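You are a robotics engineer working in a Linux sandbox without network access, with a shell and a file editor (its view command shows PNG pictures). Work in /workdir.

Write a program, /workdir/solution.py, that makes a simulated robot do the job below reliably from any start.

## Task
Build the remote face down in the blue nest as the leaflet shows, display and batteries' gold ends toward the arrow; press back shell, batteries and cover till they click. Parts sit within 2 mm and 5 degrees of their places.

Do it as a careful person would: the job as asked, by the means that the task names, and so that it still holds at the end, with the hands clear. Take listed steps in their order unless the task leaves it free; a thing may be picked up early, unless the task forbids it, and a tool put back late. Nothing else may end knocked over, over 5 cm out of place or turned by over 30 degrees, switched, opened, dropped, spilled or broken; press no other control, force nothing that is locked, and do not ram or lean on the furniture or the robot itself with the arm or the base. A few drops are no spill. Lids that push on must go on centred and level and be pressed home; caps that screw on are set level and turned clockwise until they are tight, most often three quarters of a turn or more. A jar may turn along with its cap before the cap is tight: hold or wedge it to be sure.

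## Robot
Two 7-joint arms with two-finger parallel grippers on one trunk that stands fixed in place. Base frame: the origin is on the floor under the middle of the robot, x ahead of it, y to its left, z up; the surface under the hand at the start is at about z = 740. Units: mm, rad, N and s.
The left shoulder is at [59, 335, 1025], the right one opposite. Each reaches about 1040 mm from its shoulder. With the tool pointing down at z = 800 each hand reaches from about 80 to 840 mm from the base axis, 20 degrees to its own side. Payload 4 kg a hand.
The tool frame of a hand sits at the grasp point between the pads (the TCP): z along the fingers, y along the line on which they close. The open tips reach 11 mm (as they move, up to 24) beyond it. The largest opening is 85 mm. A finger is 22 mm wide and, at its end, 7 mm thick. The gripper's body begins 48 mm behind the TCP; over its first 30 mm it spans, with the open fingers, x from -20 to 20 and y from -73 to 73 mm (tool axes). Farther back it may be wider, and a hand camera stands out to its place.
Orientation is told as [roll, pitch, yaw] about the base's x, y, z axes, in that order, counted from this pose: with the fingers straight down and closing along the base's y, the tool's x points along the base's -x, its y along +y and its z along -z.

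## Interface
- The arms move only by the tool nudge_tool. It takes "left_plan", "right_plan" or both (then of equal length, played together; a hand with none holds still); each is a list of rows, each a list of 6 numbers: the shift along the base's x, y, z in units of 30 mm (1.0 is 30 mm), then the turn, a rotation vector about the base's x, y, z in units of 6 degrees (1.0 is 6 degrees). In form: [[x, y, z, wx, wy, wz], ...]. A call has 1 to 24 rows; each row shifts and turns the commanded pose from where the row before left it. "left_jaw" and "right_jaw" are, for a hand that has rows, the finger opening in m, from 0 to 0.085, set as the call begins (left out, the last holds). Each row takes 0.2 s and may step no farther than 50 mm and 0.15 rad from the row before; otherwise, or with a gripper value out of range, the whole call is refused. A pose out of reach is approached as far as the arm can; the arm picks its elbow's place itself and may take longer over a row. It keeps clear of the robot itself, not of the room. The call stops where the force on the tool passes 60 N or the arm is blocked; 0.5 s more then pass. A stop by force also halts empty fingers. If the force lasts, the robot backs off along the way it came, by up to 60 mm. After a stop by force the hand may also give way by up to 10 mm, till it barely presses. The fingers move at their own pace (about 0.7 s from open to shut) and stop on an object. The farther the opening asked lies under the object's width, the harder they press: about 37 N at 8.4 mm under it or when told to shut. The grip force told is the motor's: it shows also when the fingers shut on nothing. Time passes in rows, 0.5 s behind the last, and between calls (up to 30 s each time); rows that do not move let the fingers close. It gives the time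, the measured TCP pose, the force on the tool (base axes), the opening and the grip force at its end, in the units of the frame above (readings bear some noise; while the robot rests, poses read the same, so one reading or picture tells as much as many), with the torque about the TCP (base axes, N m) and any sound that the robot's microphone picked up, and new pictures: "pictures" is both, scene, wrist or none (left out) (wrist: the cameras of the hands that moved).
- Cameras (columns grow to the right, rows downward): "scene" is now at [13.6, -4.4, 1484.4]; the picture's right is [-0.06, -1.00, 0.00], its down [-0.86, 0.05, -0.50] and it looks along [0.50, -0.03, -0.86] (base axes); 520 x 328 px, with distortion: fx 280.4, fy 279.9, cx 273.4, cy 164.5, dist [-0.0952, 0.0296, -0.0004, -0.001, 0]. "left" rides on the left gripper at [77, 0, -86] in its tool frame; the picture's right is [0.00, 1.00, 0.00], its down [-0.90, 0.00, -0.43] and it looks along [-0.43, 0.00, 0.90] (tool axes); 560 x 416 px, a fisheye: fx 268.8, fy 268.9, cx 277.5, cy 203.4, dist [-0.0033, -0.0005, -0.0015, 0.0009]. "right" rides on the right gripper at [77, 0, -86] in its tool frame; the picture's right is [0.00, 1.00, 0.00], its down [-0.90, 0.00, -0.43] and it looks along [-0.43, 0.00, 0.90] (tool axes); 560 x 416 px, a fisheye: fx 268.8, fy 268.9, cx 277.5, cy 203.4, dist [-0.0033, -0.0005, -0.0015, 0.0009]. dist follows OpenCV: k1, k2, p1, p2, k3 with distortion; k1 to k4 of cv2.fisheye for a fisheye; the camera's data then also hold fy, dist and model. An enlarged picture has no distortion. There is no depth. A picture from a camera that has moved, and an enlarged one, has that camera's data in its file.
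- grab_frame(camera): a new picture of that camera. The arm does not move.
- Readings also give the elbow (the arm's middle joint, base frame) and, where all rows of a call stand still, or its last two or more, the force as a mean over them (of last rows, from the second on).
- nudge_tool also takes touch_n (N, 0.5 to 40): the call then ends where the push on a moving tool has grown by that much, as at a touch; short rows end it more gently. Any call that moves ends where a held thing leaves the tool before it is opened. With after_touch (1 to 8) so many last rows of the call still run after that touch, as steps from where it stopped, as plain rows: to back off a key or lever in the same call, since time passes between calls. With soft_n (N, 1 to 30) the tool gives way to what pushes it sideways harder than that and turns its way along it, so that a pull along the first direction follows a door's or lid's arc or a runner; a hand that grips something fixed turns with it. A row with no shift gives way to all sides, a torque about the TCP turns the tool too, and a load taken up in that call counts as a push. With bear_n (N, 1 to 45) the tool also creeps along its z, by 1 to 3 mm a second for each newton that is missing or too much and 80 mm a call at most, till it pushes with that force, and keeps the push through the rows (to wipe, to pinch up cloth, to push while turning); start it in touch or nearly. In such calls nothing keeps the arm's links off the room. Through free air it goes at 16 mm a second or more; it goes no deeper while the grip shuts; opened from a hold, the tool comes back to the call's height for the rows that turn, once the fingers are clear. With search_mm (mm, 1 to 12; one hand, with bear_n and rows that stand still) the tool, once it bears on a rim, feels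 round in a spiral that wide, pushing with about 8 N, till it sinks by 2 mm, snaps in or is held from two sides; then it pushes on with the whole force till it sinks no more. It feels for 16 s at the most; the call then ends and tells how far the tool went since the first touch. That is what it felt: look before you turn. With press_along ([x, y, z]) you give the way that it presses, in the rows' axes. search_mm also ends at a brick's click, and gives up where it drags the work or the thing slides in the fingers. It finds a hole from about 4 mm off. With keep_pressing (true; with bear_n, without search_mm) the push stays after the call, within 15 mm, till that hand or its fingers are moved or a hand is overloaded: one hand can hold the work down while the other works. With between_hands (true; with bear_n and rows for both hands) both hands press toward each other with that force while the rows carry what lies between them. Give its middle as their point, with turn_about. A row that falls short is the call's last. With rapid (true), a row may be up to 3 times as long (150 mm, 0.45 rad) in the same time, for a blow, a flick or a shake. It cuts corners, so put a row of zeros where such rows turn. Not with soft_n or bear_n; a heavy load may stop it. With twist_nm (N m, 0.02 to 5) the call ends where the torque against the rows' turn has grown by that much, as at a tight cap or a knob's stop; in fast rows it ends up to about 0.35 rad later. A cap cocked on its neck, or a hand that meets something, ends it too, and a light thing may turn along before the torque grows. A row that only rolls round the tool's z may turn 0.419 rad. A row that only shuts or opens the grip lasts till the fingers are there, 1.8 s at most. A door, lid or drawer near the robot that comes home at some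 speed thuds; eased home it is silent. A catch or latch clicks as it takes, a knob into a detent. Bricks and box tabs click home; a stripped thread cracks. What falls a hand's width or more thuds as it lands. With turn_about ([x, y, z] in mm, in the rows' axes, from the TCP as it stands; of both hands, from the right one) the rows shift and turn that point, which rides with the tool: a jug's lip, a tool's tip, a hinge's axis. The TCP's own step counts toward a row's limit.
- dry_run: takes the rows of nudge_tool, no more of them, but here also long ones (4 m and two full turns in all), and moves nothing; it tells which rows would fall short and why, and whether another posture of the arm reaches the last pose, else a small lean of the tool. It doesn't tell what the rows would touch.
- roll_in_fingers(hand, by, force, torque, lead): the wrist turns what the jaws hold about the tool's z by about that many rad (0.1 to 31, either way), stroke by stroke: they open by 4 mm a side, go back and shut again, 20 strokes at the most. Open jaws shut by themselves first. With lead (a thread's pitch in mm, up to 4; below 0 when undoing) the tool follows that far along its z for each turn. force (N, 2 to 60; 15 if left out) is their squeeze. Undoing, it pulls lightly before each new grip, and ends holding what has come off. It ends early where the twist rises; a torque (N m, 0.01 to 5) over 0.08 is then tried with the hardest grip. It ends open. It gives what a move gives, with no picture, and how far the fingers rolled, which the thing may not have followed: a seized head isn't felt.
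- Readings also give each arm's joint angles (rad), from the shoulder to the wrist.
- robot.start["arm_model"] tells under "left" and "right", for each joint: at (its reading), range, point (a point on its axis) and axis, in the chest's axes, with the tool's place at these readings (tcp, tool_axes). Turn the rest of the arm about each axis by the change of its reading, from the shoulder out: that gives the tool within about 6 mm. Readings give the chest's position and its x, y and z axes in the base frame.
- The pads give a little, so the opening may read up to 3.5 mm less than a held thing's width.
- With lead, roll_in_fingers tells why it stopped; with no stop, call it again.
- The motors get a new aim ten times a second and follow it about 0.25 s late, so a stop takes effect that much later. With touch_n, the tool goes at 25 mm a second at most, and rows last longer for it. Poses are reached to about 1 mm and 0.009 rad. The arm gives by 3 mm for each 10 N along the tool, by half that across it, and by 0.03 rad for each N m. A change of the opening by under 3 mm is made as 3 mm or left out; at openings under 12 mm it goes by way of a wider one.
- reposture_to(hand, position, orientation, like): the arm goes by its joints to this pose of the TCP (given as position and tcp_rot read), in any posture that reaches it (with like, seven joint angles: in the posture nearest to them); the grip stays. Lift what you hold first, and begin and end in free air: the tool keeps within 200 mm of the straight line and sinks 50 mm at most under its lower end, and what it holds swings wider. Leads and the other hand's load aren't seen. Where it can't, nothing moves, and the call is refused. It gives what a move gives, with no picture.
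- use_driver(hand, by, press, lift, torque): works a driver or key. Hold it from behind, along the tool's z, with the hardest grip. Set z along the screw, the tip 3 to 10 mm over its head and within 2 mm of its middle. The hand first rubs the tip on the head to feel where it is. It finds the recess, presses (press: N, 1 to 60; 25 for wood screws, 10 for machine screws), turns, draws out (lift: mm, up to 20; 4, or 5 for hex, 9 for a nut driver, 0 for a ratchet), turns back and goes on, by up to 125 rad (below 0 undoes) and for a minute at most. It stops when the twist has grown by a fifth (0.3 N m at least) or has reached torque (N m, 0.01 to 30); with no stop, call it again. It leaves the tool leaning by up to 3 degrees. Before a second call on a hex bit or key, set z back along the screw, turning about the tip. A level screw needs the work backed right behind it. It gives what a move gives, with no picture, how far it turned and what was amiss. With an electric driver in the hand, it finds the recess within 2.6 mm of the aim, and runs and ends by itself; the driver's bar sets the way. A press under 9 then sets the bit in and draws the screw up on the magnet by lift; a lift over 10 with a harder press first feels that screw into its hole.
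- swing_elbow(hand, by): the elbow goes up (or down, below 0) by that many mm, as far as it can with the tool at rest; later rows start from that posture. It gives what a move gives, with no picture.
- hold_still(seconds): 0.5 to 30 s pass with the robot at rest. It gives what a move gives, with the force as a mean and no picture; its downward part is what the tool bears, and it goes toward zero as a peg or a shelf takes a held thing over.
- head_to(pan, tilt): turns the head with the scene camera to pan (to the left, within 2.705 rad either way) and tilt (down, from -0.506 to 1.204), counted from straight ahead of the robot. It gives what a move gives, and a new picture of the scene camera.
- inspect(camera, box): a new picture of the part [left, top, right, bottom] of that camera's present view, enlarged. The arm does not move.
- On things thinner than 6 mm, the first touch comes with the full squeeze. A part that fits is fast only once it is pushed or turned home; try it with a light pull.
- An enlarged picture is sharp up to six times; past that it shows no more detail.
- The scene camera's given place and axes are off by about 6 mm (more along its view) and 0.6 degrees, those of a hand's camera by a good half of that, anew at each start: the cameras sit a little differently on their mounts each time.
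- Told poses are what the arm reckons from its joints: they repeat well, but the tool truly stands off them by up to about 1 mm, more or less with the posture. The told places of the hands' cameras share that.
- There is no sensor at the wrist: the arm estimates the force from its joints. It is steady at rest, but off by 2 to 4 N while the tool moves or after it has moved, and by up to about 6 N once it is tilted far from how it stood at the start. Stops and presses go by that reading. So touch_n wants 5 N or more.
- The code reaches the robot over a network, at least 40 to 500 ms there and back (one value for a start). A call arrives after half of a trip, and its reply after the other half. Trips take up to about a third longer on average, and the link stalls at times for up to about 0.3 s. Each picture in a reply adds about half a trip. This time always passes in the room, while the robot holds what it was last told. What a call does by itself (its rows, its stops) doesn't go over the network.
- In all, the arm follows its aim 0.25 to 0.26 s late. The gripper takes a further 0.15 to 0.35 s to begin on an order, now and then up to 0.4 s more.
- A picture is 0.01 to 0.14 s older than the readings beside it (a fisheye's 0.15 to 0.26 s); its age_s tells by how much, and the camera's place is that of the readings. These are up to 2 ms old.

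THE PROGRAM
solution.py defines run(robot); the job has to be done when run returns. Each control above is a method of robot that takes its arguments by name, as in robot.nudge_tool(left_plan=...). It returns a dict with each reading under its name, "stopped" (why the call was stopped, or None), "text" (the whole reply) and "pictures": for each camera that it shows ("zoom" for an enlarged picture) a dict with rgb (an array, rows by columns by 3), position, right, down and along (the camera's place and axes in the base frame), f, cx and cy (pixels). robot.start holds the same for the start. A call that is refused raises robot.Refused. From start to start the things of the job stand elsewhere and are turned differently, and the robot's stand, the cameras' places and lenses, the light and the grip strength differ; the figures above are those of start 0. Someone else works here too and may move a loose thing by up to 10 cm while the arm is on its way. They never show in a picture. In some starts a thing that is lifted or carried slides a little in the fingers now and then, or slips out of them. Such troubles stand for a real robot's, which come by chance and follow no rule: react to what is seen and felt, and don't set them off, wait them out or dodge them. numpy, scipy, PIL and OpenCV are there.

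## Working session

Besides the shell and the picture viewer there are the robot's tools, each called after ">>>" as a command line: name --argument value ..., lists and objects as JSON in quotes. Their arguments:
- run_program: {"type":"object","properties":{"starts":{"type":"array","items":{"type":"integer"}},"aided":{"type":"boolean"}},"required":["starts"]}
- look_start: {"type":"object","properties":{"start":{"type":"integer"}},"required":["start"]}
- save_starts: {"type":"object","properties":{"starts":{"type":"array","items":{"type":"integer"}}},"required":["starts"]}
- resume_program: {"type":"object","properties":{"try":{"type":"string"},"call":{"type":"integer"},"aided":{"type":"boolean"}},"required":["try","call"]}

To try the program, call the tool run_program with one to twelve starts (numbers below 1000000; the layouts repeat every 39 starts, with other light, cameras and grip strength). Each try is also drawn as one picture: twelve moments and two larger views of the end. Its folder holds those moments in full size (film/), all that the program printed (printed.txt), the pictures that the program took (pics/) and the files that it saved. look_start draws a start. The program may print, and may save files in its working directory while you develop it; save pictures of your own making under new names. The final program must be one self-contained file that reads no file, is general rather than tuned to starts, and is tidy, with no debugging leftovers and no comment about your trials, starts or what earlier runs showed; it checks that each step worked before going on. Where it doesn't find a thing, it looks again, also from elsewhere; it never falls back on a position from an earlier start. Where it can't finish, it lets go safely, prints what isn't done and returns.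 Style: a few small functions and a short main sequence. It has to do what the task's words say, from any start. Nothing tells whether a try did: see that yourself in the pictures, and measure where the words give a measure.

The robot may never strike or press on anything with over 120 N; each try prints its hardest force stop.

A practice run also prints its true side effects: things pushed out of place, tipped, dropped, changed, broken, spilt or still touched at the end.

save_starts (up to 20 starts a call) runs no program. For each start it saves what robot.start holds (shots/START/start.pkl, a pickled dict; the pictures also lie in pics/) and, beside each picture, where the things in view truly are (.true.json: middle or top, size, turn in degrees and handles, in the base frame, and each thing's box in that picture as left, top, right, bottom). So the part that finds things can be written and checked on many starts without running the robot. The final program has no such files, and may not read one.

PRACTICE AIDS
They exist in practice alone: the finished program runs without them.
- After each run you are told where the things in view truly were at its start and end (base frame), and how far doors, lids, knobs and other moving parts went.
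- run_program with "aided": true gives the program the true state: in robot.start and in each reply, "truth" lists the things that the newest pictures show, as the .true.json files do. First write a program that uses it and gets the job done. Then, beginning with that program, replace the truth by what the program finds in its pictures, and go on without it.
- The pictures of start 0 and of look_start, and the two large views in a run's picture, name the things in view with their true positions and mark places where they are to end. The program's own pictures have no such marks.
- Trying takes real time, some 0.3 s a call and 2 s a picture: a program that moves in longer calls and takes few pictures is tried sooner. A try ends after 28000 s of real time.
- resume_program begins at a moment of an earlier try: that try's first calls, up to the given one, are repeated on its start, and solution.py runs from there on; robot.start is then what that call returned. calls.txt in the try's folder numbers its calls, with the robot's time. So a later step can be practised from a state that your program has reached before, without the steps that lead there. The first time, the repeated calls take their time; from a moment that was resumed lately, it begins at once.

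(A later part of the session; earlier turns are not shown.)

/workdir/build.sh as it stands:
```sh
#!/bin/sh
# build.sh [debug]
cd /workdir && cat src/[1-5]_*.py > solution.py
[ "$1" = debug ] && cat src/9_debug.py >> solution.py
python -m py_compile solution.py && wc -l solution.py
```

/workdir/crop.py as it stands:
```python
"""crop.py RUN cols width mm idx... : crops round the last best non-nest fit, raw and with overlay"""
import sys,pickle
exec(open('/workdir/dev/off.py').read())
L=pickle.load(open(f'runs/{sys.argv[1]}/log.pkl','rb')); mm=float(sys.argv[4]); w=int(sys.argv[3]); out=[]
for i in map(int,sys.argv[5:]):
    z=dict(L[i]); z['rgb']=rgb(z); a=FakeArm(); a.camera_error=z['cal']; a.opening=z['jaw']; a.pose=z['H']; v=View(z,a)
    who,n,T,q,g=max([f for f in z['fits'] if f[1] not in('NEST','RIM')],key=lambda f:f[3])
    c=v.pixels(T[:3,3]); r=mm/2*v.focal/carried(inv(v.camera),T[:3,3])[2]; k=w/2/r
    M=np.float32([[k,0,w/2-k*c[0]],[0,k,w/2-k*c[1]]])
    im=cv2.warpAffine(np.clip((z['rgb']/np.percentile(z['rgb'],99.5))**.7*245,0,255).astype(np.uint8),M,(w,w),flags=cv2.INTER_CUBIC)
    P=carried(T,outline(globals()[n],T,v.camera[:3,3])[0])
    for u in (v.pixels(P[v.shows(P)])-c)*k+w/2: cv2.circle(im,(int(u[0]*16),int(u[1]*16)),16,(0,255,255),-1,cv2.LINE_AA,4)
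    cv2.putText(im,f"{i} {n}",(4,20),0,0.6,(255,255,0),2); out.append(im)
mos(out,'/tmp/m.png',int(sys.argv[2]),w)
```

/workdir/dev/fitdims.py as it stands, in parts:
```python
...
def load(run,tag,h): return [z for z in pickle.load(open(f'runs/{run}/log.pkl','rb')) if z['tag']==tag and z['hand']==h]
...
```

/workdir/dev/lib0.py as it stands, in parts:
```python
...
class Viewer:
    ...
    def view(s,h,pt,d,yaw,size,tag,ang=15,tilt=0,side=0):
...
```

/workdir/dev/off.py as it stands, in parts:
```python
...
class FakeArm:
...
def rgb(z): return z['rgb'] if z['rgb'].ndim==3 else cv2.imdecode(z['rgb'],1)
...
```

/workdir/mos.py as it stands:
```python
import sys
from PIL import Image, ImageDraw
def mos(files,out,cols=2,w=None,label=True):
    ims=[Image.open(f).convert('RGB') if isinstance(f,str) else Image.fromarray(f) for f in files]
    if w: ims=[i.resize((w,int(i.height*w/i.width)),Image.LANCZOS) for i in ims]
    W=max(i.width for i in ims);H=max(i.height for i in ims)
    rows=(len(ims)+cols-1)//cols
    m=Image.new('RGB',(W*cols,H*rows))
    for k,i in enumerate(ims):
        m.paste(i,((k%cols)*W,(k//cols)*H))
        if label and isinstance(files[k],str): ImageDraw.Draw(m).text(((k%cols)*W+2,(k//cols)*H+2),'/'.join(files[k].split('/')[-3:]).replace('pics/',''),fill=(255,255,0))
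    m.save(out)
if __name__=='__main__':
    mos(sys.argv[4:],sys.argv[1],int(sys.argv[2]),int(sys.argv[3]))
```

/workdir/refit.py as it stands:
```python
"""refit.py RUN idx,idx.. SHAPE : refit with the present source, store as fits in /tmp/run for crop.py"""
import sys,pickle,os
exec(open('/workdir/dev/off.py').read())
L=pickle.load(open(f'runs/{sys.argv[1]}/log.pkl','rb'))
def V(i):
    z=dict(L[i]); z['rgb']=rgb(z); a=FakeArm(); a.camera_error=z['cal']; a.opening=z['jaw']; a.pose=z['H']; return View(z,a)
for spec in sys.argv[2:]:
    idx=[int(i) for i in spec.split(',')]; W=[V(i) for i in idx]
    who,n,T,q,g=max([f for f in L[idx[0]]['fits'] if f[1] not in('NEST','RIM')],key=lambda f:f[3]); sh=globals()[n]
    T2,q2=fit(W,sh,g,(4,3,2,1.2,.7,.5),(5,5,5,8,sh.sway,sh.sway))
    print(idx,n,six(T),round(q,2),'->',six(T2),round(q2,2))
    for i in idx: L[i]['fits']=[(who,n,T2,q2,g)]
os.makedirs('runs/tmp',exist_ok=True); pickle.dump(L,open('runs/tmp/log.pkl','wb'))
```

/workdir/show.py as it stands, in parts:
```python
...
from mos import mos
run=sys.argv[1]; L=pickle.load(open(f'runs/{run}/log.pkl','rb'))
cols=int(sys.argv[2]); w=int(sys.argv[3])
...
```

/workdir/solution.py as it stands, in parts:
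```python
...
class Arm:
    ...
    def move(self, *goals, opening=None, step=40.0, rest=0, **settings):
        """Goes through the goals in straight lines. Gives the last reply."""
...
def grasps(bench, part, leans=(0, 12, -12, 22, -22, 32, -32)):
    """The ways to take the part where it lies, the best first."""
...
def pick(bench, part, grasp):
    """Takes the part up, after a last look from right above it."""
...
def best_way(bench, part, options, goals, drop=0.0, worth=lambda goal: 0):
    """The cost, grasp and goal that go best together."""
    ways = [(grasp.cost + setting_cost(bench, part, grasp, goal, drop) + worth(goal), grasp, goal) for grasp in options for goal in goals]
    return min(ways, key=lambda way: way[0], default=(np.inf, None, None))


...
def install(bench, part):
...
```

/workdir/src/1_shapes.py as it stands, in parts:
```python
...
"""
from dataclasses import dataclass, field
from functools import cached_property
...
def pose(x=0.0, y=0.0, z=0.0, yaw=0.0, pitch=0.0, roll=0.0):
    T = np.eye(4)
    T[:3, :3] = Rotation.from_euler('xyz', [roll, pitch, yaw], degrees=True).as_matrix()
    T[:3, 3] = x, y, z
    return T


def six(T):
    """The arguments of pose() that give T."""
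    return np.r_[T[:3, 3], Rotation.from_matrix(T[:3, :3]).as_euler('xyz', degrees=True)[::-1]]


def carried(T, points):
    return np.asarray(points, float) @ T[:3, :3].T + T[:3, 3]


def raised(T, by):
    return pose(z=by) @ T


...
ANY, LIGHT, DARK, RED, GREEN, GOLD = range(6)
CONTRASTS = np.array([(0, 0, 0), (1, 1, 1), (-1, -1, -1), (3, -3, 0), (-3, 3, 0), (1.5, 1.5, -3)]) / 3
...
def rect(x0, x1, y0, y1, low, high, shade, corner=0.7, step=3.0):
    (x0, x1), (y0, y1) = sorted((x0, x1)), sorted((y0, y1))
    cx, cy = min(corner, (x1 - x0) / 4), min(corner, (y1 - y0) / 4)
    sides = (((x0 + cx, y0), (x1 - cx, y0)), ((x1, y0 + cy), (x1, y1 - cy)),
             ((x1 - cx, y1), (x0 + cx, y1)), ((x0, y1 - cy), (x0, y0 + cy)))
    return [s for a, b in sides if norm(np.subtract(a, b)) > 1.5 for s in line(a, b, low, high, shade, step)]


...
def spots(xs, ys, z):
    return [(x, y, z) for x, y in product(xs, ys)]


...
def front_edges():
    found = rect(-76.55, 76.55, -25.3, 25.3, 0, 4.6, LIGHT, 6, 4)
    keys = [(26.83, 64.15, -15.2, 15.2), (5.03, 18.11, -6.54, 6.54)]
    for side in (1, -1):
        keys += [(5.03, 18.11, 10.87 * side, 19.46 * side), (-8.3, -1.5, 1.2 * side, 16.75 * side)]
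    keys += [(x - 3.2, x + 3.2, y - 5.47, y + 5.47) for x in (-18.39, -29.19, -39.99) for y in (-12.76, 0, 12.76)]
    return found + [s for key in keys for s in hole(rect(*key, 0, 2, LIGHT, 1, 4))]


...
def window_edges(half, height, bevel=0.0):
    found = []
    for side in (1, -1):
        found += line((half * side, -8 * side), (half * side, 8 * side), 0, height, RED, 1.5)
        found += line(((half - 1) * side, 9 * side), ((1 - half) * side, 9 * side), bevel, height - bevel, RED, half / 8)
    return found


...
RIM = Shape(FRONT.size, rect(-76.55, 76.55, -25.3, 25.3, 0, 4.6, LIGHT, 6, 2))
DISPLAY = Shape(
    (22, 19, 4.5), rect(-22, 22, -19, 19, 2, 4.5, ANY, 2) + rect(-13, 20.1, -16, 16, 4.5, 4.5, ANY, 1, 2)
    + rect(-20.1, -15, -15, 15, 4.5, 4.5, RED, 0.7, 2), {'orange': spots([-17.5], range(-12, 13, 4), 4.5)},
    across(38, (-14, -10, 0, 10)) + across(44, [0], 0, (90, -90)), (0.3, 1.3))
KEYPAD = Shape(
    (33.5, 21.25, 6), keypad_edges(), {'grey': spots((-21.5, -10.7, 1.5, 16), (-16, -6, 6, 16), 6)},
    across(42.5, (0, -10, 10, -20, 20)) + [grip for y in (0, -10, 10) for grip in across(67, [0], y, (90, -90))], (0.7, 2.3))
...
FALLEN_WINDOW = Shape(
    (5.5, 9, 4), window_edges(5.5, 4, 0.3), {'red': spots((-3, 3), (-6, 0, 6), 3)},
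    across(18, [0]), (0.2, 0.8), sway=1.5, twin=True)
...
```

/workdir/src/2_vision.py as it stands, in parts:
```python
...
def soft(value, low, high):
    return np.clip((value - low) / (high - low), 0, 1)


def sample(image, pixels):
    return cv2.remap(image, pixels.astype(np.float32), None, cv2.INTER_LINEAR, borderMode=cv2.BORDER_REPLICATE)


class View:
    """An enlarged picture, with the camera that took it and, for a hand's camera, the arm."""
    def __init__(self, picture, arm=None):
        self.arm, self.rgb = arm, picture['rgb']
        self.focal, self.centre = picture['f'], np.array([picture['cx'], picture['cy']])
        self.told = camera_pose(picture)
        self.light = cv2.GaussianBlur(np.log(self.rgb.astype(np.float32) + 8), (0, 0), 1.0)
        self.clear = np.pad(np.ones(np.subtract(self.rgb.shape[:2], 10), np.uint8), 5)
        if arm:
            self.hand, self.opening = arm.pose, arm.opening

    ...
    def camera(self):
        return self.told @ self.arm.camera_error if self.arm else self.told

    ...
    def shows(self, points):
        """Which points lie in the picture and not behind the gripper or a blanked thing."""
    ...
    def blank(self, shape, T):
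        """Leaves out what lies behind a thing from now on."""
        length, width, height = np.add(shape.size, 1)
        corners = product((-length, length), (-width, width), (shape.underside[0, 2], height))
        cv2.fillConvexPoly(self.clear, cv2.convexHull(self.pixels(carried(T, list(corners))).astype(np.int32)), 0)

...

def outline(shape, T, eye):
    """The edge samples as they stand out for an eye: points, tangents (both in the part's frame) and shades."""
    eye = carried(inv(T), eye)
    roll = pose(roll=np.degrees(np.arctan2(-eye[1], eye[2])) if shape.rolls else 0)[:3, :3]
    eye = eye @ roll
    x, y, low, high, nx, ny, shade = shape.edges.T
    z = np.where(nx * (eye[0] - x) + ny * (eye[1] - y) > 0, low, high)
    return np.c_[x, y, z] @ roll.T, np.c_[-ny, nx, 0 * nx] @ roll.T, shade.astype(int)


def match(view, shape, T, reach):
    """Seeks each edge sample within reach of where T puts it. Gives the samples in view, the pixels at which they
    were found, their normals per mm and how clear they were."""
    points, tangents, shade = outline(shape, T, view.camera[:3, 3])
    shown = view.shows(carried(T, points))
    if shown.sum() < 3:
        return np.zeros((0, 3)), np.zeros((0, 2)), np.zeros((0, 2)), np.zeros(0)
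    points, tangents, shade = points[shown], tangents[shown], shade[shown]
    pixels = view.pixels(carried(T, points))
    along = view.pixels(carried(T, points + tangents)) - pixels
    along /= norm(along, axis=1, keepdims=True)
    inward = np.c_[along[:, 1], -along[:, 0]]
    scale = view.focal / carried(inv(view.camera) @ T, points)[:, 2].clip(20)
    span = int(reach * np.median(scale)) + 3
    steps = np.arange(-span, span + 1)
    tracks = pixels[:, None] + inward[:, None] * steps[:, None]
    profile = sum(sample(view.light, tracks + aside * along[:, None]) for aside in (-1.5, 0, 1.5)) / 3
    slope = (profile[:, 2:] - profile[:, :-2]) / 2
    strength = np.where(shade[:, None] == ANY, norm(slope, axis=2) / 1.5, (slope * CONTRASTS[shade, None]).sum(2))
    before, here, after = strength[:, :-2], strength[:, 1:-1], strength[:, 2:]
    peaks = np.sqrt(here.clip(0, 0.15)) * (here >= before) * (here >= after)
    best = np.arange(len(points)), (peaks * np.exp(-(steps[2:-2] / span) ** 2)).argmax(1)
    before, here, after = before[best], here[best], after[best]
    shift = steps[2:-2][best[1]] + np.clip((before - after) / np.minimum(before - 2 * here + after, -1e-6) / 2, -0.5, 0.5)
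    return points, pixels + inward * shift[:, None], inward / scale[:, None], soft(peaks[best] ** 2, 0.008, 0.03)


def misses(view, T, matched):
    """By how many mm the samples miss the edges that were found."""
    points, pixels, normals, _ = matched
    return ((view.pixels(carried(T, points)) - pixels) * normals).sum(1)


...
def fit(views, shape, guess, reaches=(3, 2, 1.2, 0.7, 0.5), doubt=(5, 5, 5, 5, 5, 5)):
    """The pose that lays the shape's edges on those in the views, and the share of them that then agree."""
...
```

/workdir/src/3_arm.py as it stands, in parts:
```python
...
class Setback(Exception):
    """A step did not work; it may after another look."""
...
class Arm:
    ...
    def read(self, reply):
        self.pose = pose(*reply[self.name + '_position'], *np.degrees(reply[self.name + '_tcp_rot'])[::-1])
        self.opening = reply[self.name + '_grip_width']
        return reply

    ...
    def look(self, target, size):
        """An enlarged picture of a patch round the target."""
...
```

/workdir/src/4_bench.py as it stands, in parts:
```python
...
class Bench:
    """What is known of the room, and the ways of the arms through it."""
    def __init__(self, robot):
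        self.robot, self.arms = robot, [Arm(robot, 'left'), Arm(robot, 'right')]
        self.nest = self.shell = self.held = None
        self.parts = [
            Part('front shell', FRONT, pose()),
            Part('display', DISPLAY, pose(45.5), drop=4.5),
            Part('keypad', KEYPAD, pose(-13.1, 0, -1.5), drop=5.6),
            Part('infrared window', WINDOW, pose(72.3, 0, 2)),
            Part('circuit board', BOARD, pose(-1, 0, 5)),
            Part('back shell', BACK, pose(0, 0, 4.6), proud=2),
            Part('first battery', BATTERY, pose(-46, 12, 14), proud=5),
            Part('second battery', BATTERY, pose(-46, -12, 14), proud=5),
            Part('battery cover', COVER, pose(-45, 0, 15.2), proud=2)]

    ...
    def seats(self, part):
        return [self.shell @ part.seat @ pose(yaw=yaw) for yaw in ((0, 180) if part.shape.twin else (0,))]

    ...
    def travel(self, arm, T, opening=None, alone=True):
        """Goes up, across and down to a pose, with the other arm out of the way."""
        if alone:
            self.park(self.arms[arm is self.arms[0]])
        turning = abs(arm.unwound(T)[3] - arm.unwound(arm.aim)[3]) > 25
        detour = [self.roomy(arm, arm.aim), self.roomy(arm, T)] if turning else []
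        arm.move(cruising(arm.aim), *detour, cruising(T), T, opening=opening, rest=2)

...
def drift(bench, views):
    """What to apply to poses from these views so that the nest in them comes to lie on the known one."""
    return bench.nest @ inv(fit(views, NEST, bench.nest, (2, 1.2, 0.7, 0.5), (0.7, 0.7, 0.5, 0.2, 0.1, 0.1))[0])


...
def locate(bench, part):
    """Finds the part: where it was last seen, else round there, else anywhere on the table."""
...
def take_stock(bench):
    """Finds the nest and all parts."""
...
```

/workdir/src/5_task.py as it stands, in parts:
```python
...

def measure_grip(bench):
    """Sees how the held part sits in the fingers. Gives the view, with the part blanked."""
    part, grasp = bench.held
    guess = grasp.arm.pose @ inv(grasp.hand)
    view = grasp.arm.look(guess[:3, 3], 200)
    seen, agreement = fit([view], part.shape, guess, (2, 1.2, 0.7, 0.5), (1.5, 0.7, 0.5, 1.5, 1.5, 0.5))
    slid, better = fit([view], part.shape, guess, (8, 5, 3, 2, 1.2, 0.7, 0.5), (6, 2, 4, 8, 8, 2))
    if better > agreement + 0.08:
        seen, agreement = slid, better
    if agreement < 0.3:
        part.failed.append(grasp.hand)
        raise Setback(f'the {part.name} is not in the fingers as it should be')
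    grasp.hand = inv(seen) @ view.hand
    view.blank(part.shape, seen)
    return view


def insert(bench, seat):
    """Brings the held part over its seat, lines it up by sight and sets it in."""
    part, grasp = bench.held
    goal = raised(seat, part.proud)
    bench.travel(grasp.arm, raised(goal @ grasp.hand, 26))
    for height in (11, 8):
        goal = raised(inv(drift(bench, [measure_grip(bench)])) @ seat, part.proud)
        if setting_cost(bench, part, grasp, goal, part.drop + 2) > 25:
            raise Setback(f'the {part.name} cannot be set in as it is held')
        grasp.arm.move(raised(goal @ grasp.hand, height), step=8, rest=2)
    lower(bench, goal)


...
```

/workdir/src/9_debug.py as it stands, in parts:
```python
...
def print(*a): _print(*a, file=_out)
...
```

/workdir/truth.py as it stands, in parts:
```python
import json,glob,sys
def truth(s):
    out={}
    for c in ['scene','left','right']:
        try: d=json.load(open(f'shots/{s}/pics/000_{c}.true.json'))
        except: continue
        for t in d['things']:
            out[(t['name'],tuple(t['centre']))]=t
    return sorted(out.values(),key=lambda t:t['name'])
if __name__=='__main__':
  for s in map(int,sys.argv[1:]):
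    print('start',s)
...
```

View /tmp/m.png

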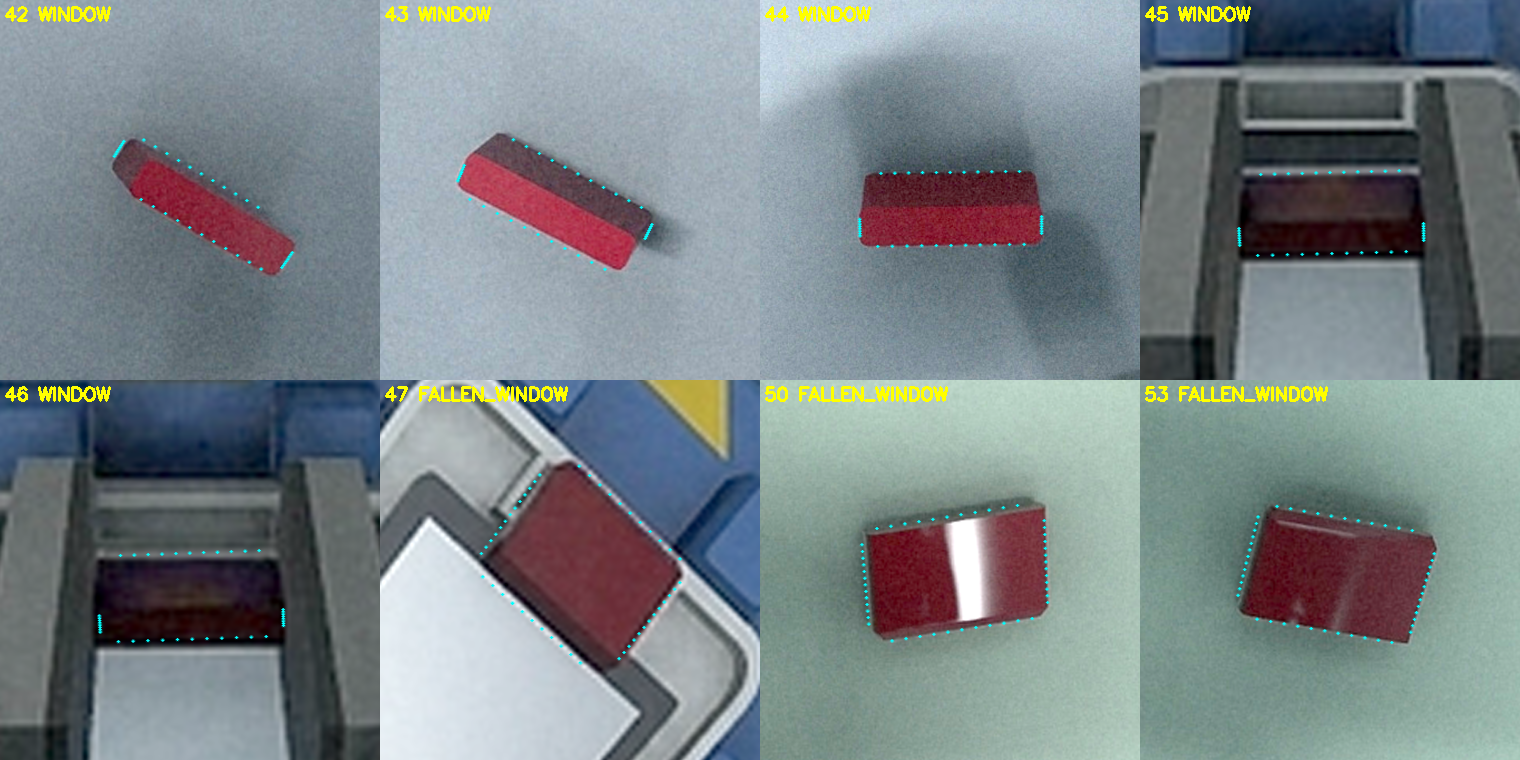

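```bash
cd /workdir && python - <<'E'
s=open('src/2_vision.py').read()
a=s.index("    profile = sum(sample(view.light"); b=s.index("def misses")
s=s[:a]+'''    profile = sum(sample(view.smooth, tracks + aside * along[:, None]) for aside in (-1.5, 0, 1.5)) / 3
    slope = np.gradient(np.log(profile), axis=1)
    strength = np.where(shade[:, None] == ANY, norm(slope, axis=2) / 1.5, (slope * CONTRASTS[shade, None]).sum(2))
    rough, height = peak(strength, np.sqrt(strength.clip(0, 0.15)) * np.exp(-(steps / span) ** 2))
    steep = norm(np.gradient(profile, axis=1), axis=2)
    near = (abs(steps + span - rough[:, None]) < 0.7 * scale[:, None] + 1) * steep
    fine, found = peak(steep, near)
    shift = np.where(found > 0, fine, rough) - span
    return points, pixels + inward * shift[:, None], inward / scale[:, None], soft(height, 0.008, 0.03)


'''+s[b:]
s=s.replace('''def match(view''','''def peak(curves, merit):
    """For each curve, the place and height of its summit of most merit; the height is 0 where it has none."""
    before, here, after = curves[:, :-2], curves[:, 1:-1], curves[:, 2:]
    merit = merit[:, 1:-1] * (here >= before) * (here >= after)
    best = np.arange(len(curves)), merit.argmax(1)
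    before, here, after = before[best], here[best], after[best]
    return best[1] + 1 + np.clip((before - after) / np.minimum(before - 2 * here + after, -1e-6) / 2, -0.5, 0.5), here * (merit[best] > 0)


def match(view''')
s=s.replace("""        self.light = cv2.GaussianBlur(np.log(self.rgb.astype(np.float32) + 8), (0, 0), 1.0)
""","""        self.smooth = cv2.GaussianBlur(self.rgb.astype(np.float32) + 8, (0, 0), 1.0)
        self.light = np.log(self.smooth)
""").replace("span = int(reach * np.median(scale)) + 3","span = int(reach * np.median(scale)) + 2")
open('src/2_vision.py','w').write(s)
s=open('src/1_shapes.py').read()
s=s.replace("window_edges(5.5, 4, 0.3)","window_edges(5.5, 4, 0.8)")
open('src/1_shapes.py','w').write(s)
E
python refit.py 024_start30 42,43 44 45 46 47,48 50,51 53,54 38 39 18,19 26,27 28,29 33,34 35,36 40,41 && python crop.py tmp 4 380 40 42 43 44 45 46 47 50 53 && cp /tmp/m.png /tmp/m1.png && python crop.py tmp 3 500 90 38 39 40
```

```text
[42, 43] WINDOW [ 622.74 -227.16  741.04  160.33   -0.66    0.11] 0.88 -> [ 624.29 -226.17  744.41  160.75    0.8     0.48] 0.87
[44] WINDOW [ 622.75 -225.56  741.05  160.55   -0.65    0.11] 0.99 -> [ 623.71 -225.62  743.45  160.84   -1.04    0.12] 1.0
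[45] WINDOW [ 697.79   59.08  778.87 -179.96    7.67    0.11] 1.0 -> [ 695.52   59.05  777.39 -179.68   -0.09    0.11] 0.7
[46] WINDOW [696.61  59.33 764.56 179.93  -1.85   0.23] 1.0 -> [695.49  59.21 762.51 179.87   0.06   0.23] 0.66
[47, 48] FALLEN_WINDOW [694.11  58.58 756.55   0.48   1.02  -0.38] 0.9 -> [693.98  58.55 756.11   0.66   0.92  -0.46] 0.68
[50, 51] FALLEN_WINDOW [456.2   -0.3  739.08 179.26   2.13  -0.14] 0.79 -> [455.86  -0.29 739.82 179.32   1.52  -0.46] 0.86
[53, 54] FALLEN_WINDOW [455.47   0.25 738.94  -0.8   -0.67   0.14] 0.9 -> [455.07   0.34 739.8   -0.45  -0.37   0.03] 0.63
[38] KEYPAD [614.32  59.57 774.03   0.02  -1.46  -0.19] 0.92 -> [614.34  59.57 774.02   0.05  -1.48  -0.18] 0.92
[39] KEYPAD [613.09  59.11 759.91  -0.61  -1.16  -0.3 ] 0.92 -> [613.14  59.17 759.87  -0.48  -1.16  -0.09] 0.93
[18, 19] FRONT [ 480.03  250.21  742.01 -121.98    0.97    1.58] 0.83 -> [ 480.03  250.21  741.94 -121.97    0.95    1.53] 0.73
[26, 27] FRONT [624.85  59.33 751.88  -0.41  -0.13   0.1 ] 0.95 -> [624.84  59.34 751.79  -0.42  -0.15   0.06] 0.86
[28, 29] DISPLAY [674.45 274.68 752.08  -0.12  -0.31  -0.01] 0.87 -> [674.44 274.68 752.08  -0.14  -0.21  -0.05] 0.86
[33, 34] DISPLAY [669.41  59.39 752.79   0.18   0.     0.15] 0.85 -> [669.38  59.39 752.79   0.19   0.17   0.11] 0.85
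[35, 36] KEYPAD [456.25  20.28 740.27 143.93   0.22  -0.  ] 1.0 -> [456.25  20.28 740.26 143.93   0.23  -0.02] 1.0
[40, 41] KEYPAD [612.36  59.16 751.11   0.01  -0.35  -0.65] 0.88 -> [612.36  59.19 750.95   0.01  -0.47  -0.5 ] 0.66
```

View /tmp/m.png

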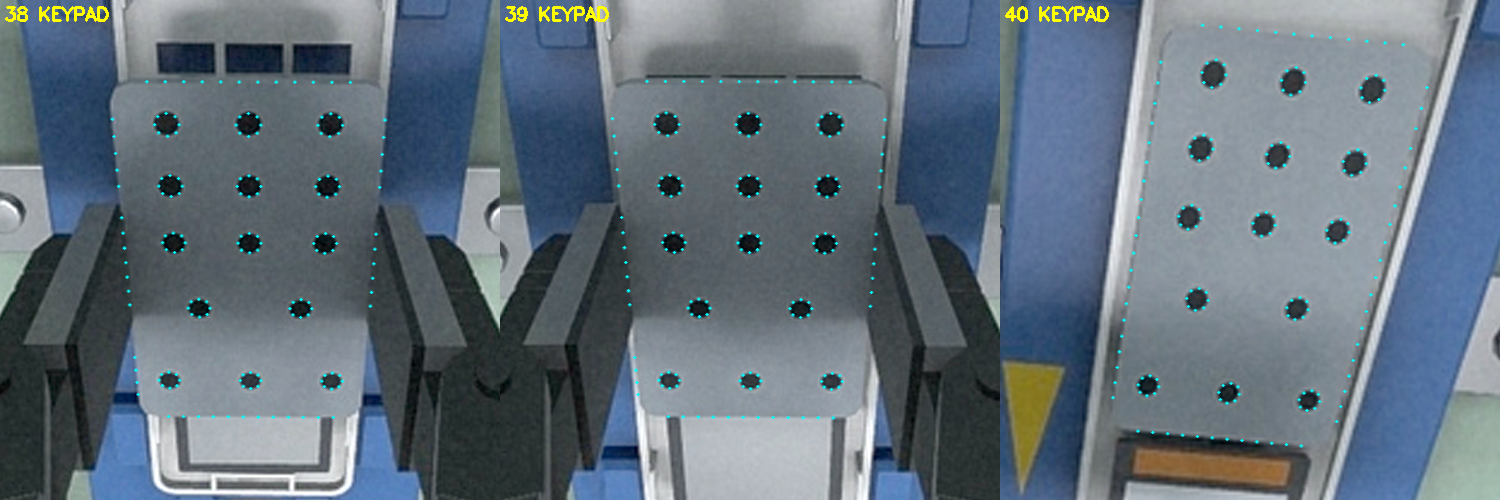

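```bash
cd /workdir && cat > resid.py <<'E'
"""resid.py SHAPE who-filter RUN.. : residuals per edge group over logged stereo fits"""
import sys,pickle
exec(open('/workdir/dev/off.py').read())
name,whof=sys.argv[1:3]; sh=globals()[name]
def V(z):
    z=dict(z); z['rgb']=rgb(z); a=FakeArm(); a.camera_error=z['cal']; a.opening=z['jaw']; a.pose=z['H']; return View(z,a)
E_=sh.edges; key=[(round(e[2],1),round(e[3],1),int(e[6]),)+((round(e[4]),round(e[5]),round(e[0]*abs(e[4])+e[1]*abs(e[5]),1)) if min(abs(e[4]),abs(e[5]))<1e-6 and (i and (E_[i-1,4:6]==e[4:6]).all() or i+1<len(E_) and (E_[i+1,4:6]==e[4:6]).all()) else ('round',)) for i,e in enumerate(E_)]
G={}; Q=[]
for run in sys.argv[3:]:
  for f in glob.glob(f'runs/{run}/log.pkl'):
    L=pickle.load(open(f,'rb')); seen=set()
    for i,z in enumerate(L):
        F=[f for f in z['fits'] if f[1]==name and f[0]==whof]
        if not F or i in seen: continue
        who,n,T,q,g=max(F,key=lambda f:f[3])
        if q<.5: continue
        idx=[j for j in (i,i+1) if j<len(L) and any(np.array_equal(f[2],T) for f in L[j]['fits'])]; seen|=set(idx)
        W=[V(L[j]) for j in idx]; T,q2=fit(W,sh,T,(1.2,.7,.5),(3,3,3 if len(W)>1 else .3,3,sh.sway,sh.sway)); Q.append((round(q,2),round(q2,2)))
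        for v in W:
            m=match(v,sh,T,1.0); pts=outline(sh,T,v.camera[:3,3])[0]; sel=np.where(v.shows(carried(T,pts)))[0]
            if not len(m[0]): continue
            r=misses(v,T,m); eye=carried(inv(T),v.camera[:3,3])
            for k,ri,w in zip(sel,r,m[3]):
                s=(E_[k,4:6]@(eye[:2]-E_[k,:2]))/eye[2]
                G.setdefault(key[k],[]).append((s,ri,w))
print(Q)
for k,a in G.items():
    a=np.array(a); o=[]
    for lo,hi in ((-9,-.3),(-.3,0),(0,.3),(.3,9)):
        b=a[(a[:,0]>lo)&(a[:,0]<=hi)&(a[:,2]>.5)]
        o.append(f'{np.median(b[:,1]):5.2f}±{np.median(abs(b[:,1]-np.median(b[:,1]))):.2f}' if len(b)>4 else ' '*10)
    if len(a)>int(__import__('os').environ.get('MIN',0)): print(str(k).replace('np.float64','').replace('(','').replace(')','').ljust(34),f'w{a[:,2].mean():.2f}',' '.join(o))
E
python resid.py KEYPAD check 024_start30; python resid.py WINDOW check 024_start30;  MIN=25 python resid.py FRONT check 024_start30
```

```text
[(np.float64(1.0), np.float64(1.0)), (np.float64(0.88), np.float64(0.66))]
6.0, 6.0, 2, 'round'               w1.00 -0.07±0.10 -0.10±0.10 -0.04±0.06 -0.02±0.04
4.0, 6.0, 0, 0, -1, -21.2          w1.00  0.03±0.08            -0.24±0.06           
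4.0, 6.0, 0, 1, 0, 33.7            w0.96 -0.00±0.02                                 
4.0, 6.0, 0, 0, 1, 21.2            w1.00  0.00±0.04            -0.21±0.05           
4.0, 6.0, 0, -1, 0, -33.3          w0.83             0.09±0.04 -0.19±0.01           
[(np.float64(0.88), np.float64(0.78)), (np.float64(0.62), np.float64(0.45)), (np.float64(0.72), np.float64(0.54)), (np.float64(0.88), np.float64(0.59)), (np.float64(0.64), np.float64(0.54)), (np.float64(0.6), np.float64(0.58)), (np.float64(0.59), np.float64(0.53)), (np.float64(0.64), np.float64(0.65)), (np.float64(0.77), np.float64(0.58)), (np.float64(0.83), np.float64(0.52)), (np.float64(0.75), np.float64(0.71)), (np.float64(0.64), np.float64(0.39))]
0.0, 11.0, 3, 1, 0, 2.0            w0.82  0.07±0.06 -0.02±0.04  0.01±0.08           
0.0, 11.0, 3, 0, 1, 9.0            w0.58 -0.00±0.03 -0.04±0.08 -0.07±0.12           
0.0, 11.0, 3, -1, 0, -2.0          w0.59 -0.16±0.05 -0.02±0.20 -0.00±0.29  0.27±0.33
0.0, 11.0, 3, 0, -1, -9.0          w0.65 -0.02±0.02 -0.03±0.03  0.01±0.03           
[(np.float64(0.83), np.float64(0.73)), (np.float64(0.88), np.float64(0.75)), (np.float64(0.95), np.float64(0.87))]
0.0, 4.6, 1, 0, -1, -25.3          w1.00 -0.02±0.02 -0.03±0.01 -0.21±0.05 -0.04±0.06
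0.0, 4.6, 1, 1, 0, 76.6            w1.00 -0.04±0.06 -0.05±0.05                      
0.0, 4.6, 1, 0, 1, 25.3            w0.98 -0.03±0.02  0.01±0.01 -0.45±0.16           
0.0, 4.6, 1, -1, 0, -76.6          w1.00 -0.10±0.03 -0.10±0.05                      
0.0, 2.0, 1, 0, 1, -15.2           w1.00 -0.64±0.05 -0.10±0.02 -0.37±0.02 -0.57±0.05
0.0, 2.0, 1, -1, 0, 64.2           w1.00                       -0.25±0.14 -0.80±0.11
0.0, 2.0, 1, 0, -1, 15.2           w0.96            -0.08±0.02            -0.44±0.06
0.0, 2.0, 1, 1, 0, 26.8            w0.93 -0.09±0.05            -0.09±0.02           
0.0, 2.0, 1, -1, 0, 18.1           w1.00             0.01±0.02 -0.31±0.09 -0.50±0.18
0.0, 2.0, 1, 1, 0, 5.0             w1.00 -0.07±0.05 -0.09±0.07 -0.34±0.07           
0.0, 2.0, 1, 'round'               w1.00 -0.40±0.15 -0.06±0.04 -0.38±0.09 -0.61±0.19
0.0, 2.0, 1, -1, 0, -1.5           w1.00             0.01±0.01 -0.34±0.14           
0.0, 2.0, 1, 1, 0, -8.3            w1.00            -0.04±0.02 -0.53±0.01 -0.32±0.08
0.0, 2.0, 1, -1, 0, -15.2          w1.00 -0.03±0.01  0.01±0.01 -0.21±0.12           
0.0, 2.0, 1, 1, 0, -21.6           w1.00            -0.03±0.02 -0.63±0.01 -0.49±0.07
0.0, 2.0, 1, -1, 0, -26.0          w1.00 -0.05±0.04            -0.11±0.09           
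0.0, 2.0, 1, 1, 0, -32.4           w1.00            -0.02±0.04            -0.69±0.05
0.0, 2.0, 1, -1, 0, -36.8          w1.00 -0.07±0.05  0.06±0.01 -0.04±0.06           
0.0, 2.0, 1, 1, 0, -43.2           w1.00             0.02±0.02 -0.14±0.08 -0.76±0.15
```

```bash
cd /workdir && python - <<'E'
s=open('src/2_vision.py').read()
s=s.replace("span = int(reach * np.median(scale)) + 2","span = int(reach * np.median(scale)) + 4")
a=s.index("def outline"); b=s.index("def peak")
s=s[:a]+'''def outline(shape, T, eye):
    """The edge samples as they stand out for an eye: points and tangents in the part's frame, and shades.
    Where a side shows as so thin a strip that its two edges cannot be told apart, they are left out."""
    eye = carried(inv(T), eye)
    roll = pose(roll=np.degrees(np.arctan2(-eye[1], eye[2])) if shape.rolls else 0)[:3, :3]
    eye = eye @ roll
    x, y, low, high, nx, ny, shade = shape.edges.T
    strip = (nx * (eye[0] - x) + ny * (eye[1] - y)) * (high - low) / eye[2]
    plain = (strip < 0.3) | (strip > 1.1) | (shade >= RED)
    points, tangents = np.c_[x, y, np.where(strip > 0, low, high)], np.c_[-ny, nx, 0 * nx]
    return points[plain] @ roll.T, tangents[plain] @ roll.T, shade[plain].astype(int)


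'''+s[b:]
open('src/2_vision.py','w').write(s)
s=open('src/1_shapes.py').read()
s=s.replace("rect(*key, 0, 2, LIGHT, 1, 4)","rect(*key, 2, 2, LIGHT, 1, 4)")
open('src/1_shapes.py','w').write(s)
s=open('resid.py').read()
s=s.replace("pts=outline(sh,T,v.camera[:3,3])[0]; sel=np.where(v.shows(carried(T,pts)))[0]","sel=[np.argmin(norm(E_[:,:2]-p[:2],axis=1)) for p in m[0]] if not sh.rolls else np.where(v.shows(carried(T,outline(sh,T,v.camera[:3,3])[0])))[0]").replace("Q.append((round(q,2),round(q2,2)))","Q.append(f'{q:.2f}>{q2:.2f}')").replace("print(Q)","print(*Q[:24])")
open('resid.py','w').write(s)
s=open('src/5_task.py').read()
a=s.index("def measure_grip"); b=s.index("def insert")
s=s[:a]+'''def measure_grip(bench):
    """Sees how the held part sits in the fingers. Gives the view, with the part blanked."""
    part, grasp = bench.held
    shape, guess = part.shape, grasp.arm.pose @ inv(grasp.hand)
    if shape is KEYPAD:
        squash = 1 - abs(grasp.hand[:2, 1]) * max(0, 1 - grasp.arm.opening / grasp.width)
        shape = replace(shape, edges=shape.edges * [*squash, 1, 1, 1, 1, 1], boxes=())
    view = grasp.arm.look(guess[:3, 3], 200)
    sway = shape.sway / 8
    seen, agreement = fit([view], shape, guess, (2, 1.2, 0.7, 0.5), (1.5, 0.7, 0.3, 1.5, sway, sway / 2))
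    slid, better = fit([view], shape, guess, (8, 5, 3, 2, 1.2, 0.7, 0.5), (6, 2, 4, 8, 6 * sway, 2 * sway))
    if better > agreement + 0.1:
        seen, agreement = slid, better
    if agreement < 0.3:
        part.failed.append(grasp.hand)
        raise Setback(f'the {part.name} is not in the fingers as it should be')
    grasp.hand = inv(seen) @ view.hand
    view.blank(shape, seen)
    return view


'''+s[b:]
open('src/5_task.py','w').write(s)
s=open('src/1_shapes.py').read()
s=s.replace("import dataclass, field","import dataclass, field, replace")
open('src/1_shapes.py','w').write(s)
s=open('src/4_bench.py').read()
s=s.replace("pose(45.5), drop=4.5","pose(45, 0, 0.7), drop=4").replace("pose(-13.1, 0, -1.5), drop=5.6","pose(-13, 0, -0.9), drop=5")
open('src/4_bench.py','w').write(s)
E
python resid.py KEYPAD check 024_start30 | head -1; python resid.py DISPLAY check 024_start30;  MIN=25 python resid.py FRONT check 024_start30;  MIN=25 python resid.py NEST drift 024_start30; python refit.py 024_start30 42,43 44 45 46 47,48 50,51 53,54; sed -n 150,175p runs/024_start30/dbg.txt | cut -c1-200 | grep -v "fit "
```

```text
1.00>1.00 0.88>0.90
0.87>0.89 0.85>0.73
2.0, 4.5, 0, 1, 0, 22.0            w0.79  1.09±0.49  1.21±0.03                      
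2.0, 4.5, 0, 0, 1, 19.0            w0.97 -0.10±0.06            -0.04±0.01           
2.0, 4.5, 0, -1, 0, -22.0          w0.94            -0.70±0.09 -0.95±0.01           
4.5, 4.5, 0, 0, -1, -16.0          w1.00             0.03±0.01  0.02±0.02           
4.5, 4.5, 0, 1, 0, 20.1            w1.00 -0.02±0.03 -0.05±0.07                      
4.5, 4.5, 0, 0, 1, 16.0            w1.00  0.03±0.01             0.04±0.01           
4.5, 4.5, 0, -1, 0, -13.0          w1.00            -0.03±0.05 -0.04±0.02           
4.5, 4.5, 3, 0, -1, -15.0          w1.00                                            
4.5, 4.5, 3, 1, 0, -15.0           w1.00            -0.00±0.05 -0.04±0.05           
4.5, 4.5, 3, 0, 1, 15.0            w1.00                                            
4.5, 4.5, 3, -1, 0, -20.1          w1.00             0.60±0.59  1.31±0.17           
2.0, 4.5, 0, 0, -1, -19.0          w0.85            -0.08±0.05                      
0.83>1.00 0.88>0.87 0.95>1.00
0.0, 4.6, 1, 0, -1, -25.3          w1.00  0.04±0.02  0.02±0.01            -0.25±0.12
0.0, 4.6, 1, 1, 0, 76.6            w1.00  0.08±0.09  0.02±0.10                      
0.0, 4.6, 1, 0, 1, 25.3            w0.98  0.08±0.03 -0.03±0.02                      
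0.0, 4.6, 1, -1, 0, -76.6          w1.00 -0.05±0.03 -0.07±0.05                      
2.0, 2.0, 1, 0, 1, -15.2           w1.00 -0.25±0.05 -0.07±0.02  0.01±0.01  0.04±0.03
2.0, 2.0, 1, -1, 0, 64.2           w1.00                        0.05±0.03  0.03±0.04
2.0, 2.0, 1, 0, -1, 15.2           w0.97            -0.03±0.02             0.28±0.20
2.0, 2.0, 1, 1, 0, 26.8            w0.95 -0.03±0.06            -0.02±0.07           
2.0, 2.0, 1, -1, 0, 18.1           w1.00             0.03±0.02  0.16±0.07  0.03±0.06
2.0, 2.0, 1, 1, 0, 5.0             w1.00  0.01±0.03 -0.01±0.06 -0.04±0.05           
2.0, 2.0, 1, 'round'               w1.00 -0.17±0.10 -0.02±0.05  0.03±0.02  0.43±0.39
2.0, 2.0, 1, -1, 0, -1.5           w1.00             0.07±0.04  0.04±0.05           
2.0, 2.0, 1, 1, 0, -8.3            w1.00             0.03±0.03 -0.07±0.01  0.12±0.05
2.0, 2.0, 1, -1, 0, -15.2          w1.00  0.13±0.01  0.01±0.01  0.02±0.05           
2.0, 2.0, 1, 1, 0, -21.6           w1.00             0.03±0.03 -0.03±0.02  0.09±0.04
2.0, 2.0, 1, -1, 0, -26.0          w1.00  0.05±0.04            -0.00±0.05           
2.0, 2.0, 1, 1, 0, -32.4           w1.00             0.03±0.03             0.01±0.04
2.0, 2.0, 1, -1, 0, -36.8          w1.00  0.05±0.04  0.02±0.01 -0.06±0.02           
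2.0, 2.0, 1, 1, 0, -43.2           w1.00             0.02±0.01  0.02±0.04  0.06±0.03
0.85>0.84 0.89>0.86 0.88>0.88 0.87>0.85 0.96>0.97 0.90>0.65 0.85>0.82 0.98>0.97 0.92>0.95 0.96>0.97 0.95>0.97 0.95>0.97
-12.0, -2.7, 0, 0, -1, -44.7       w1.00 -0.04±0.03  0.30±0.25  0.22±0.29           
-12.0, -2.7, 0, 1, 0, 94.6         w0.99 -0.03±0.04 -0.06±0.05                      
-12.0, -2.7, 0, 0, 1, 44.7         w0.99 -0.04±0.04  0.26±0.15                      
-12.0, -2.7, 0, -1, 0, -94.6       w0.98  0.03±0.06  0.07±0.15                      
-2.0, -2.0, 5, 'round'             w1.00  0.05±0.08 -0.01±0.10  0.01±0.11 -0.21±0.07
-2.0, -2.0, 5, -1, 0, 87.3         w1.00                       -0.04±0.07 -0.28±0.14
-2.0, -2.0, 5, -1, 0, 11.8         w0.99             0.03±0.05 -0.19±0.05           
[42, 43] WINDOW [ 622.74 -227.16  741.04  160.33   -0.66    0.11] 0.88 -> [ 624.24 -226.22  744.36  161.24    0.87    0.82] 0.79
[44] WINDOW [ 622.75 -225.56  741.05  160.55   -0.65    0.11] 0.99 -> [ 623.71 -225.62  743.45  160.84   -1.04    0.12] 1.0
[45] WINDOW [ 697.79   59.08  778.87 -179.96    7.67    0.11] 1.0 -> [ 695.34   59.05  776.81 -179.7    -0.94    0.11] 0.97
[46] WINDOW [696.61  59.33 764.56 179.93  -1.85   0.23] 1.0 -> [ 695.02   59.2   761.4  -179.88   -1.25    0.23] 0.97
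[47, 48] FALLEN_WINDOW [694.11  58.58 756.55   0.48   1.02  -0.38] 0.9 -> [694.06  58.56 756.68   0.23   0.61  -0.24] 0.8
[50, 51] FALLEN_WINDOW [456.2   -0.3  739.08 179.26   2.13  -0.14] 0.79 -> [456.04  -0.28 739.81 179.35   1.79  -0.42] 0.92
[53, 54] FALLEN_WINDOW [455.47   0.25 738.94  -0.8   -0.67   0.14] 0.9 -> [455.25   0.33 739.97  -0.48  -0.56  -0.37] 0.98
      mv l t402 [-169.9  -59.6   13.8   -0.2   11.2    0. ] miss  F [1.2, 0.8, 3.1] w 17.9 18.0  
insert  
      mv l t416 [  74.1   -0.2   30.  -180.    12.    -0.2] miss [ 1.6 -0.2  3.7] F [-0.3, 1.5, 6.0] w 17.9 17.6  
      mv l t419 [  73.8   -0.4   30.1 -180.    11.9   -0.2] miss  F [-0.3, 0.9, 0.5] w 23.1 0.1  
      mv l t420 [  72.2   -0.3   40.8 -180.    11.5   -0.2] miss [-1.7 -0.  -4.2] F [0.8, 1.8, -1.2] w 23.1 0.1  
locate infrared window 
      => infrared window FALLEN_WINDOW [  74.2   -0.7    3.5 -179.9    0.5    0.8] off [-2.2  0.5  1.5  0.1  0.5  0.8]
pick infrared window ('left', array([-0.8,  0. , 27.1, -0. , 12. , -0. ]), 18, np.float64(45.1))
      mv l t436 [  74.3   -0.1   29.8 -179.4   12.5    0.8] miss [ 0.1 -0.1 -0.1] F [-1.4, 0.1, 0.8] w 23.9 0.1  
      mv l t439 [  74.4   -0.2   30.3 -179.5   12.5    0.7] miss  F [0.4, 0.7, 0.1] w 17.9 17.7  
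insert  
```

```bash
cd /workdir && python - <<'E'
s=open('src/1_shapes.py').read()
s=s.replace("rect(-13, 20.1, -16, 16,","rect(-13.95, 19.15, -16, 16,").replace("rect(-20.1, -15, -15, 15,","rect(-21, -15.95, -15, 15,").replace("spots([-17.5]","spots([-18.5]")
open('src/1_shapes.py','w').write(s)
s=open('src/4_bench.py').read()
s=s.replace("pose(45, 0, 0.7)","pose(45.5, 0, 0.7)")
open('src/4_bench.py','w').write(s)
E
cat > dev/exp_ir.py <<'E'
def _run(robot):
    bench = Bench(robot); take_stock(bench)
    install(bench, bench.parts[0])
    part = bench.parts[3]
    locate(bench, part)
    cost, grasp, seat = best_way(bench, part, grasps(bench, part), bench.seats(part))
    pick(bench, part, grasp); arm = grasp.arm
    arm.move(opening=0, rest=4)
    rel = inv(bench.shell) @ seat
    bench.travel(arm, raised(seat @ grasp.hand, 20))
    for dx, dy in [(0, 0), (.5, 0), (-.5, 0), (0, .5), (0, -.5), (1, 0), (-1, 0), (0, 1), (0, -1), (1.5, 0), (-1.5, 0), (0, 1.5), (0, 0)]:
        view = measure_grip(bench)
        sh = inv(drift(bench, [view])) @ bench.shell
        sh, q = fit([view], RIM, sh, (1.5, 1, .7, .5), (1, 1, .05, .6, .05, .05))
        goal = pose(dx, dy) @ sh @ rel
        arm.move(raised(goal @ grasp.hand, 5), step=4, rest=2)
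        arm.move(raised(goal @ grasp.hand, -3), step=1, touch_n=5)
        print('RESULT', dx, dy, 'at', six(inv(sh @ rel) @ arm.pose @ inv(grasp.hand)).round(1), arm.reply[arm.name + '_wrist_force'])
        arm.move(raised(goal @ grasp.hand, 10), step=3, rest=3)
E
./build.sh debug; cat dev/exp_ir.py >> solution.py
```

```text
1165 solution.py
```

>>> run_program --starts '[30,2,26]'

```text
start 30: the program ran to its end; ended at 288 s after 139 calls; force stops 0; side effects: rm window is still touched; picture: runs/025_start30/film.png
truly, at the start (base frame, mm): front shell middle [480.0, 250.0, 746.0], turned 148.0 degrees; rubber keypad middle [456.0, 21.0, 743.0], turned 54.0 degrees; display middle [675.0, 275.0, 754.0], turned -90.0 degrees; circuit board middle [615.0, 432.0, 752.0], turned 12.0 degrees; infrared window middle [624.0, -225.0, 749.0], turned -109.0 degrees; back shell middle [625.0, -75.0, 753.0], turned -90.0 degrees; small battery middle [577.0, -156.0, 757.0], turned -90.0 degrees; small battery middle [577.0, -231.0, 757.0], turned -90.0 degrees; battery cover middle [503.0, -163.0, 745.0], turned 24.0 degrees
truly, at the end (base frame, mm): front shell middle [625.0, 60.0, 756.0], turned -90.0 degrees; rubber keypad middle [456.0, 21.0, 743.0], turned 54.0 degrees; display middle [675.0, 275.0, 754.0], turned -90.0 degrees; circuit board middle [615.0, 432.0, 752.0], turned 12.0 degrees; infrared window middle [700.0, 60.0, 776.0], turned 90.0 degrees; back shell middle [625.0, -75.0, 753.0], turned -90.0 degrees; small battery middle [577.0, -156.0, 757.0], turned -90.0 degrees; small battery middle [577.0, -231.0, 757.0], turned -90.0 degrees; battery cover middle [503.0, -163.0, 745.0], turned 24.0 degrees;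 leaflet middle [854.0, 161.0, 873.0], turned -100.0 degrees
.3] miss [ 0.6 -0.6 -0.1] F [0.6, 1.1, 0.9] w 17.9 30.6  
RESULT 0 0 at [-0.6  0.4 -3.1 -0.1  0.  -0.3] [0.6, 1.1, 0.9]
cpu 23 pictures 41 done ['front shell']

start 2: the program ran to its end; ended at 262 s after 136 calls; force stops 0; side effects: rm window is still touched; picture: runs/025_start2/film.png
truly, at the start (base frame, mm): front shell middle [478.0, 120.0, 744.0], turned -163.0 degrees; rubber keypad middle [678.0, 401.0, 743.0], turned -80.0 degrees; display middle [674.0, 221.0, 754.0], turned -84.0 degrees; circuit board middle [662.0, 87.0, 751.0], turned -88.0 degrees; infrared window middle [697.0, -254.0, 749.0], turned -82.0 degrees; back shell middle [469.0, -110.0, 751.0], turned -82.0 degrees; small battery middle [577.0, -206.0, 757.0], turned -90.0 degrees; small battery middle [577.0, -281.0, 757.0], turned -90.0 degrees; battery cover middle [475.0, -338.0, 743.0], turned -136.0 degrees; leaflet middle [865.0, 55.0, 873.0], turned -88.0 degrees
truly, at the end (base frame, mm): front shell middle [625.0, 10.0, 756.0], turned -90.0 degrees; rubber keypad middle [678.0, 401.0, 743.0], turned -80.0 degrees; display middle [674.0, 221.0, 754.0], turned -84.0 degrees; circuit board middle [662.0, 87.0, 751.0], turned -88.0 degrees; infrared window middle [700.0, 10.0, 776.0], turned -90.0 degrees; back shell middle [469.0, -110.0, 751.0], turned -82.0 degrees; small battery middle [577.0, -206.0, 757.0], turned -90.0 degrees; small battery middle [577.0, -281.0, 757.0], turned -90.0 degrees; battery cover middle [475.0, -338.0, 743.0], turned -136.0 degrees; leaflet middle [865.0, 55.0, 873.0], turned -88.0 degrees
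] miss [-0.3  0.4  0.1] F [-1.6, 0.7, 1.9] w 18.0 17.3  
RESULT 0 0 at [-0.4  0.3 -2.9 -0.1  0.1 -0.2] [-1.6, 0.7, 1.9]
cpu 24 pictures 41 done ['front shell']

start 26: the program ran to its end; ended at 222 s after 86 calls; force stops 0; side effects: none; picture: runs/025_start26/film.png
truly, at the start (base frame, mm): front shell middle [450.0, 209.0, 744.0], turned -38.0 degrees; rubber keypad middle [503.0, 342.0, 745.0], turned 147.0 degrees; display middle [676.0, 379.0, 754.0], turned -93.0 degrees; circuit board middle [647.0, 467.0, 758.0], turned -108.0 degrees; infrared window middle [630.0, -98.0, 749.0], turned -78.0 degrees; back shell middle [640.0, 52.0, 754.0], turned -80.0 degrees; small battery middle [577.0, -56.0, 757.0], turned -90.0 degrees; small battery middle [577.0, -131.0, 757.0], turned -90.0 degrees; battery cover middle [730.0, -257.0, 743.0], turned 26.0 degrees
truly, at the end (base frame, mm): front shell middle [625.0, 160.0, 756.0], turned -90.0 degrees; rubber keypad middle [503.0, 342.0, 745.0], turned 147.0 degrees; display middle [676.0, 379.0, 754.0], turned -93.0 degrees; circuit board middle [647.0, 467.0, 758.0], turned -108.0 degrees; infrared window middle [692.0, 179.0, 761.0], turned -64.0 degrees; back shell middle [640.0, 52.0, 754.0], turned -80.0 degrees; small battery middle [577.0, -56.0, 757.0], turned -90.0 degrees; small battery middle [577.0, -131.0, 757.0], turned -90.0 degrees; battery cover middle [730.0, -257.0, 743.0], turned 26.0 degrees; leaflet middle [887.0, 93.0, 873.0], turned -90.0 degrees
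ot get through: stopped in row 11 (left hand): the held thing left the tool; the commanded pose is now the measured one
cpu 21 pictures 28 done ['front shell']
```

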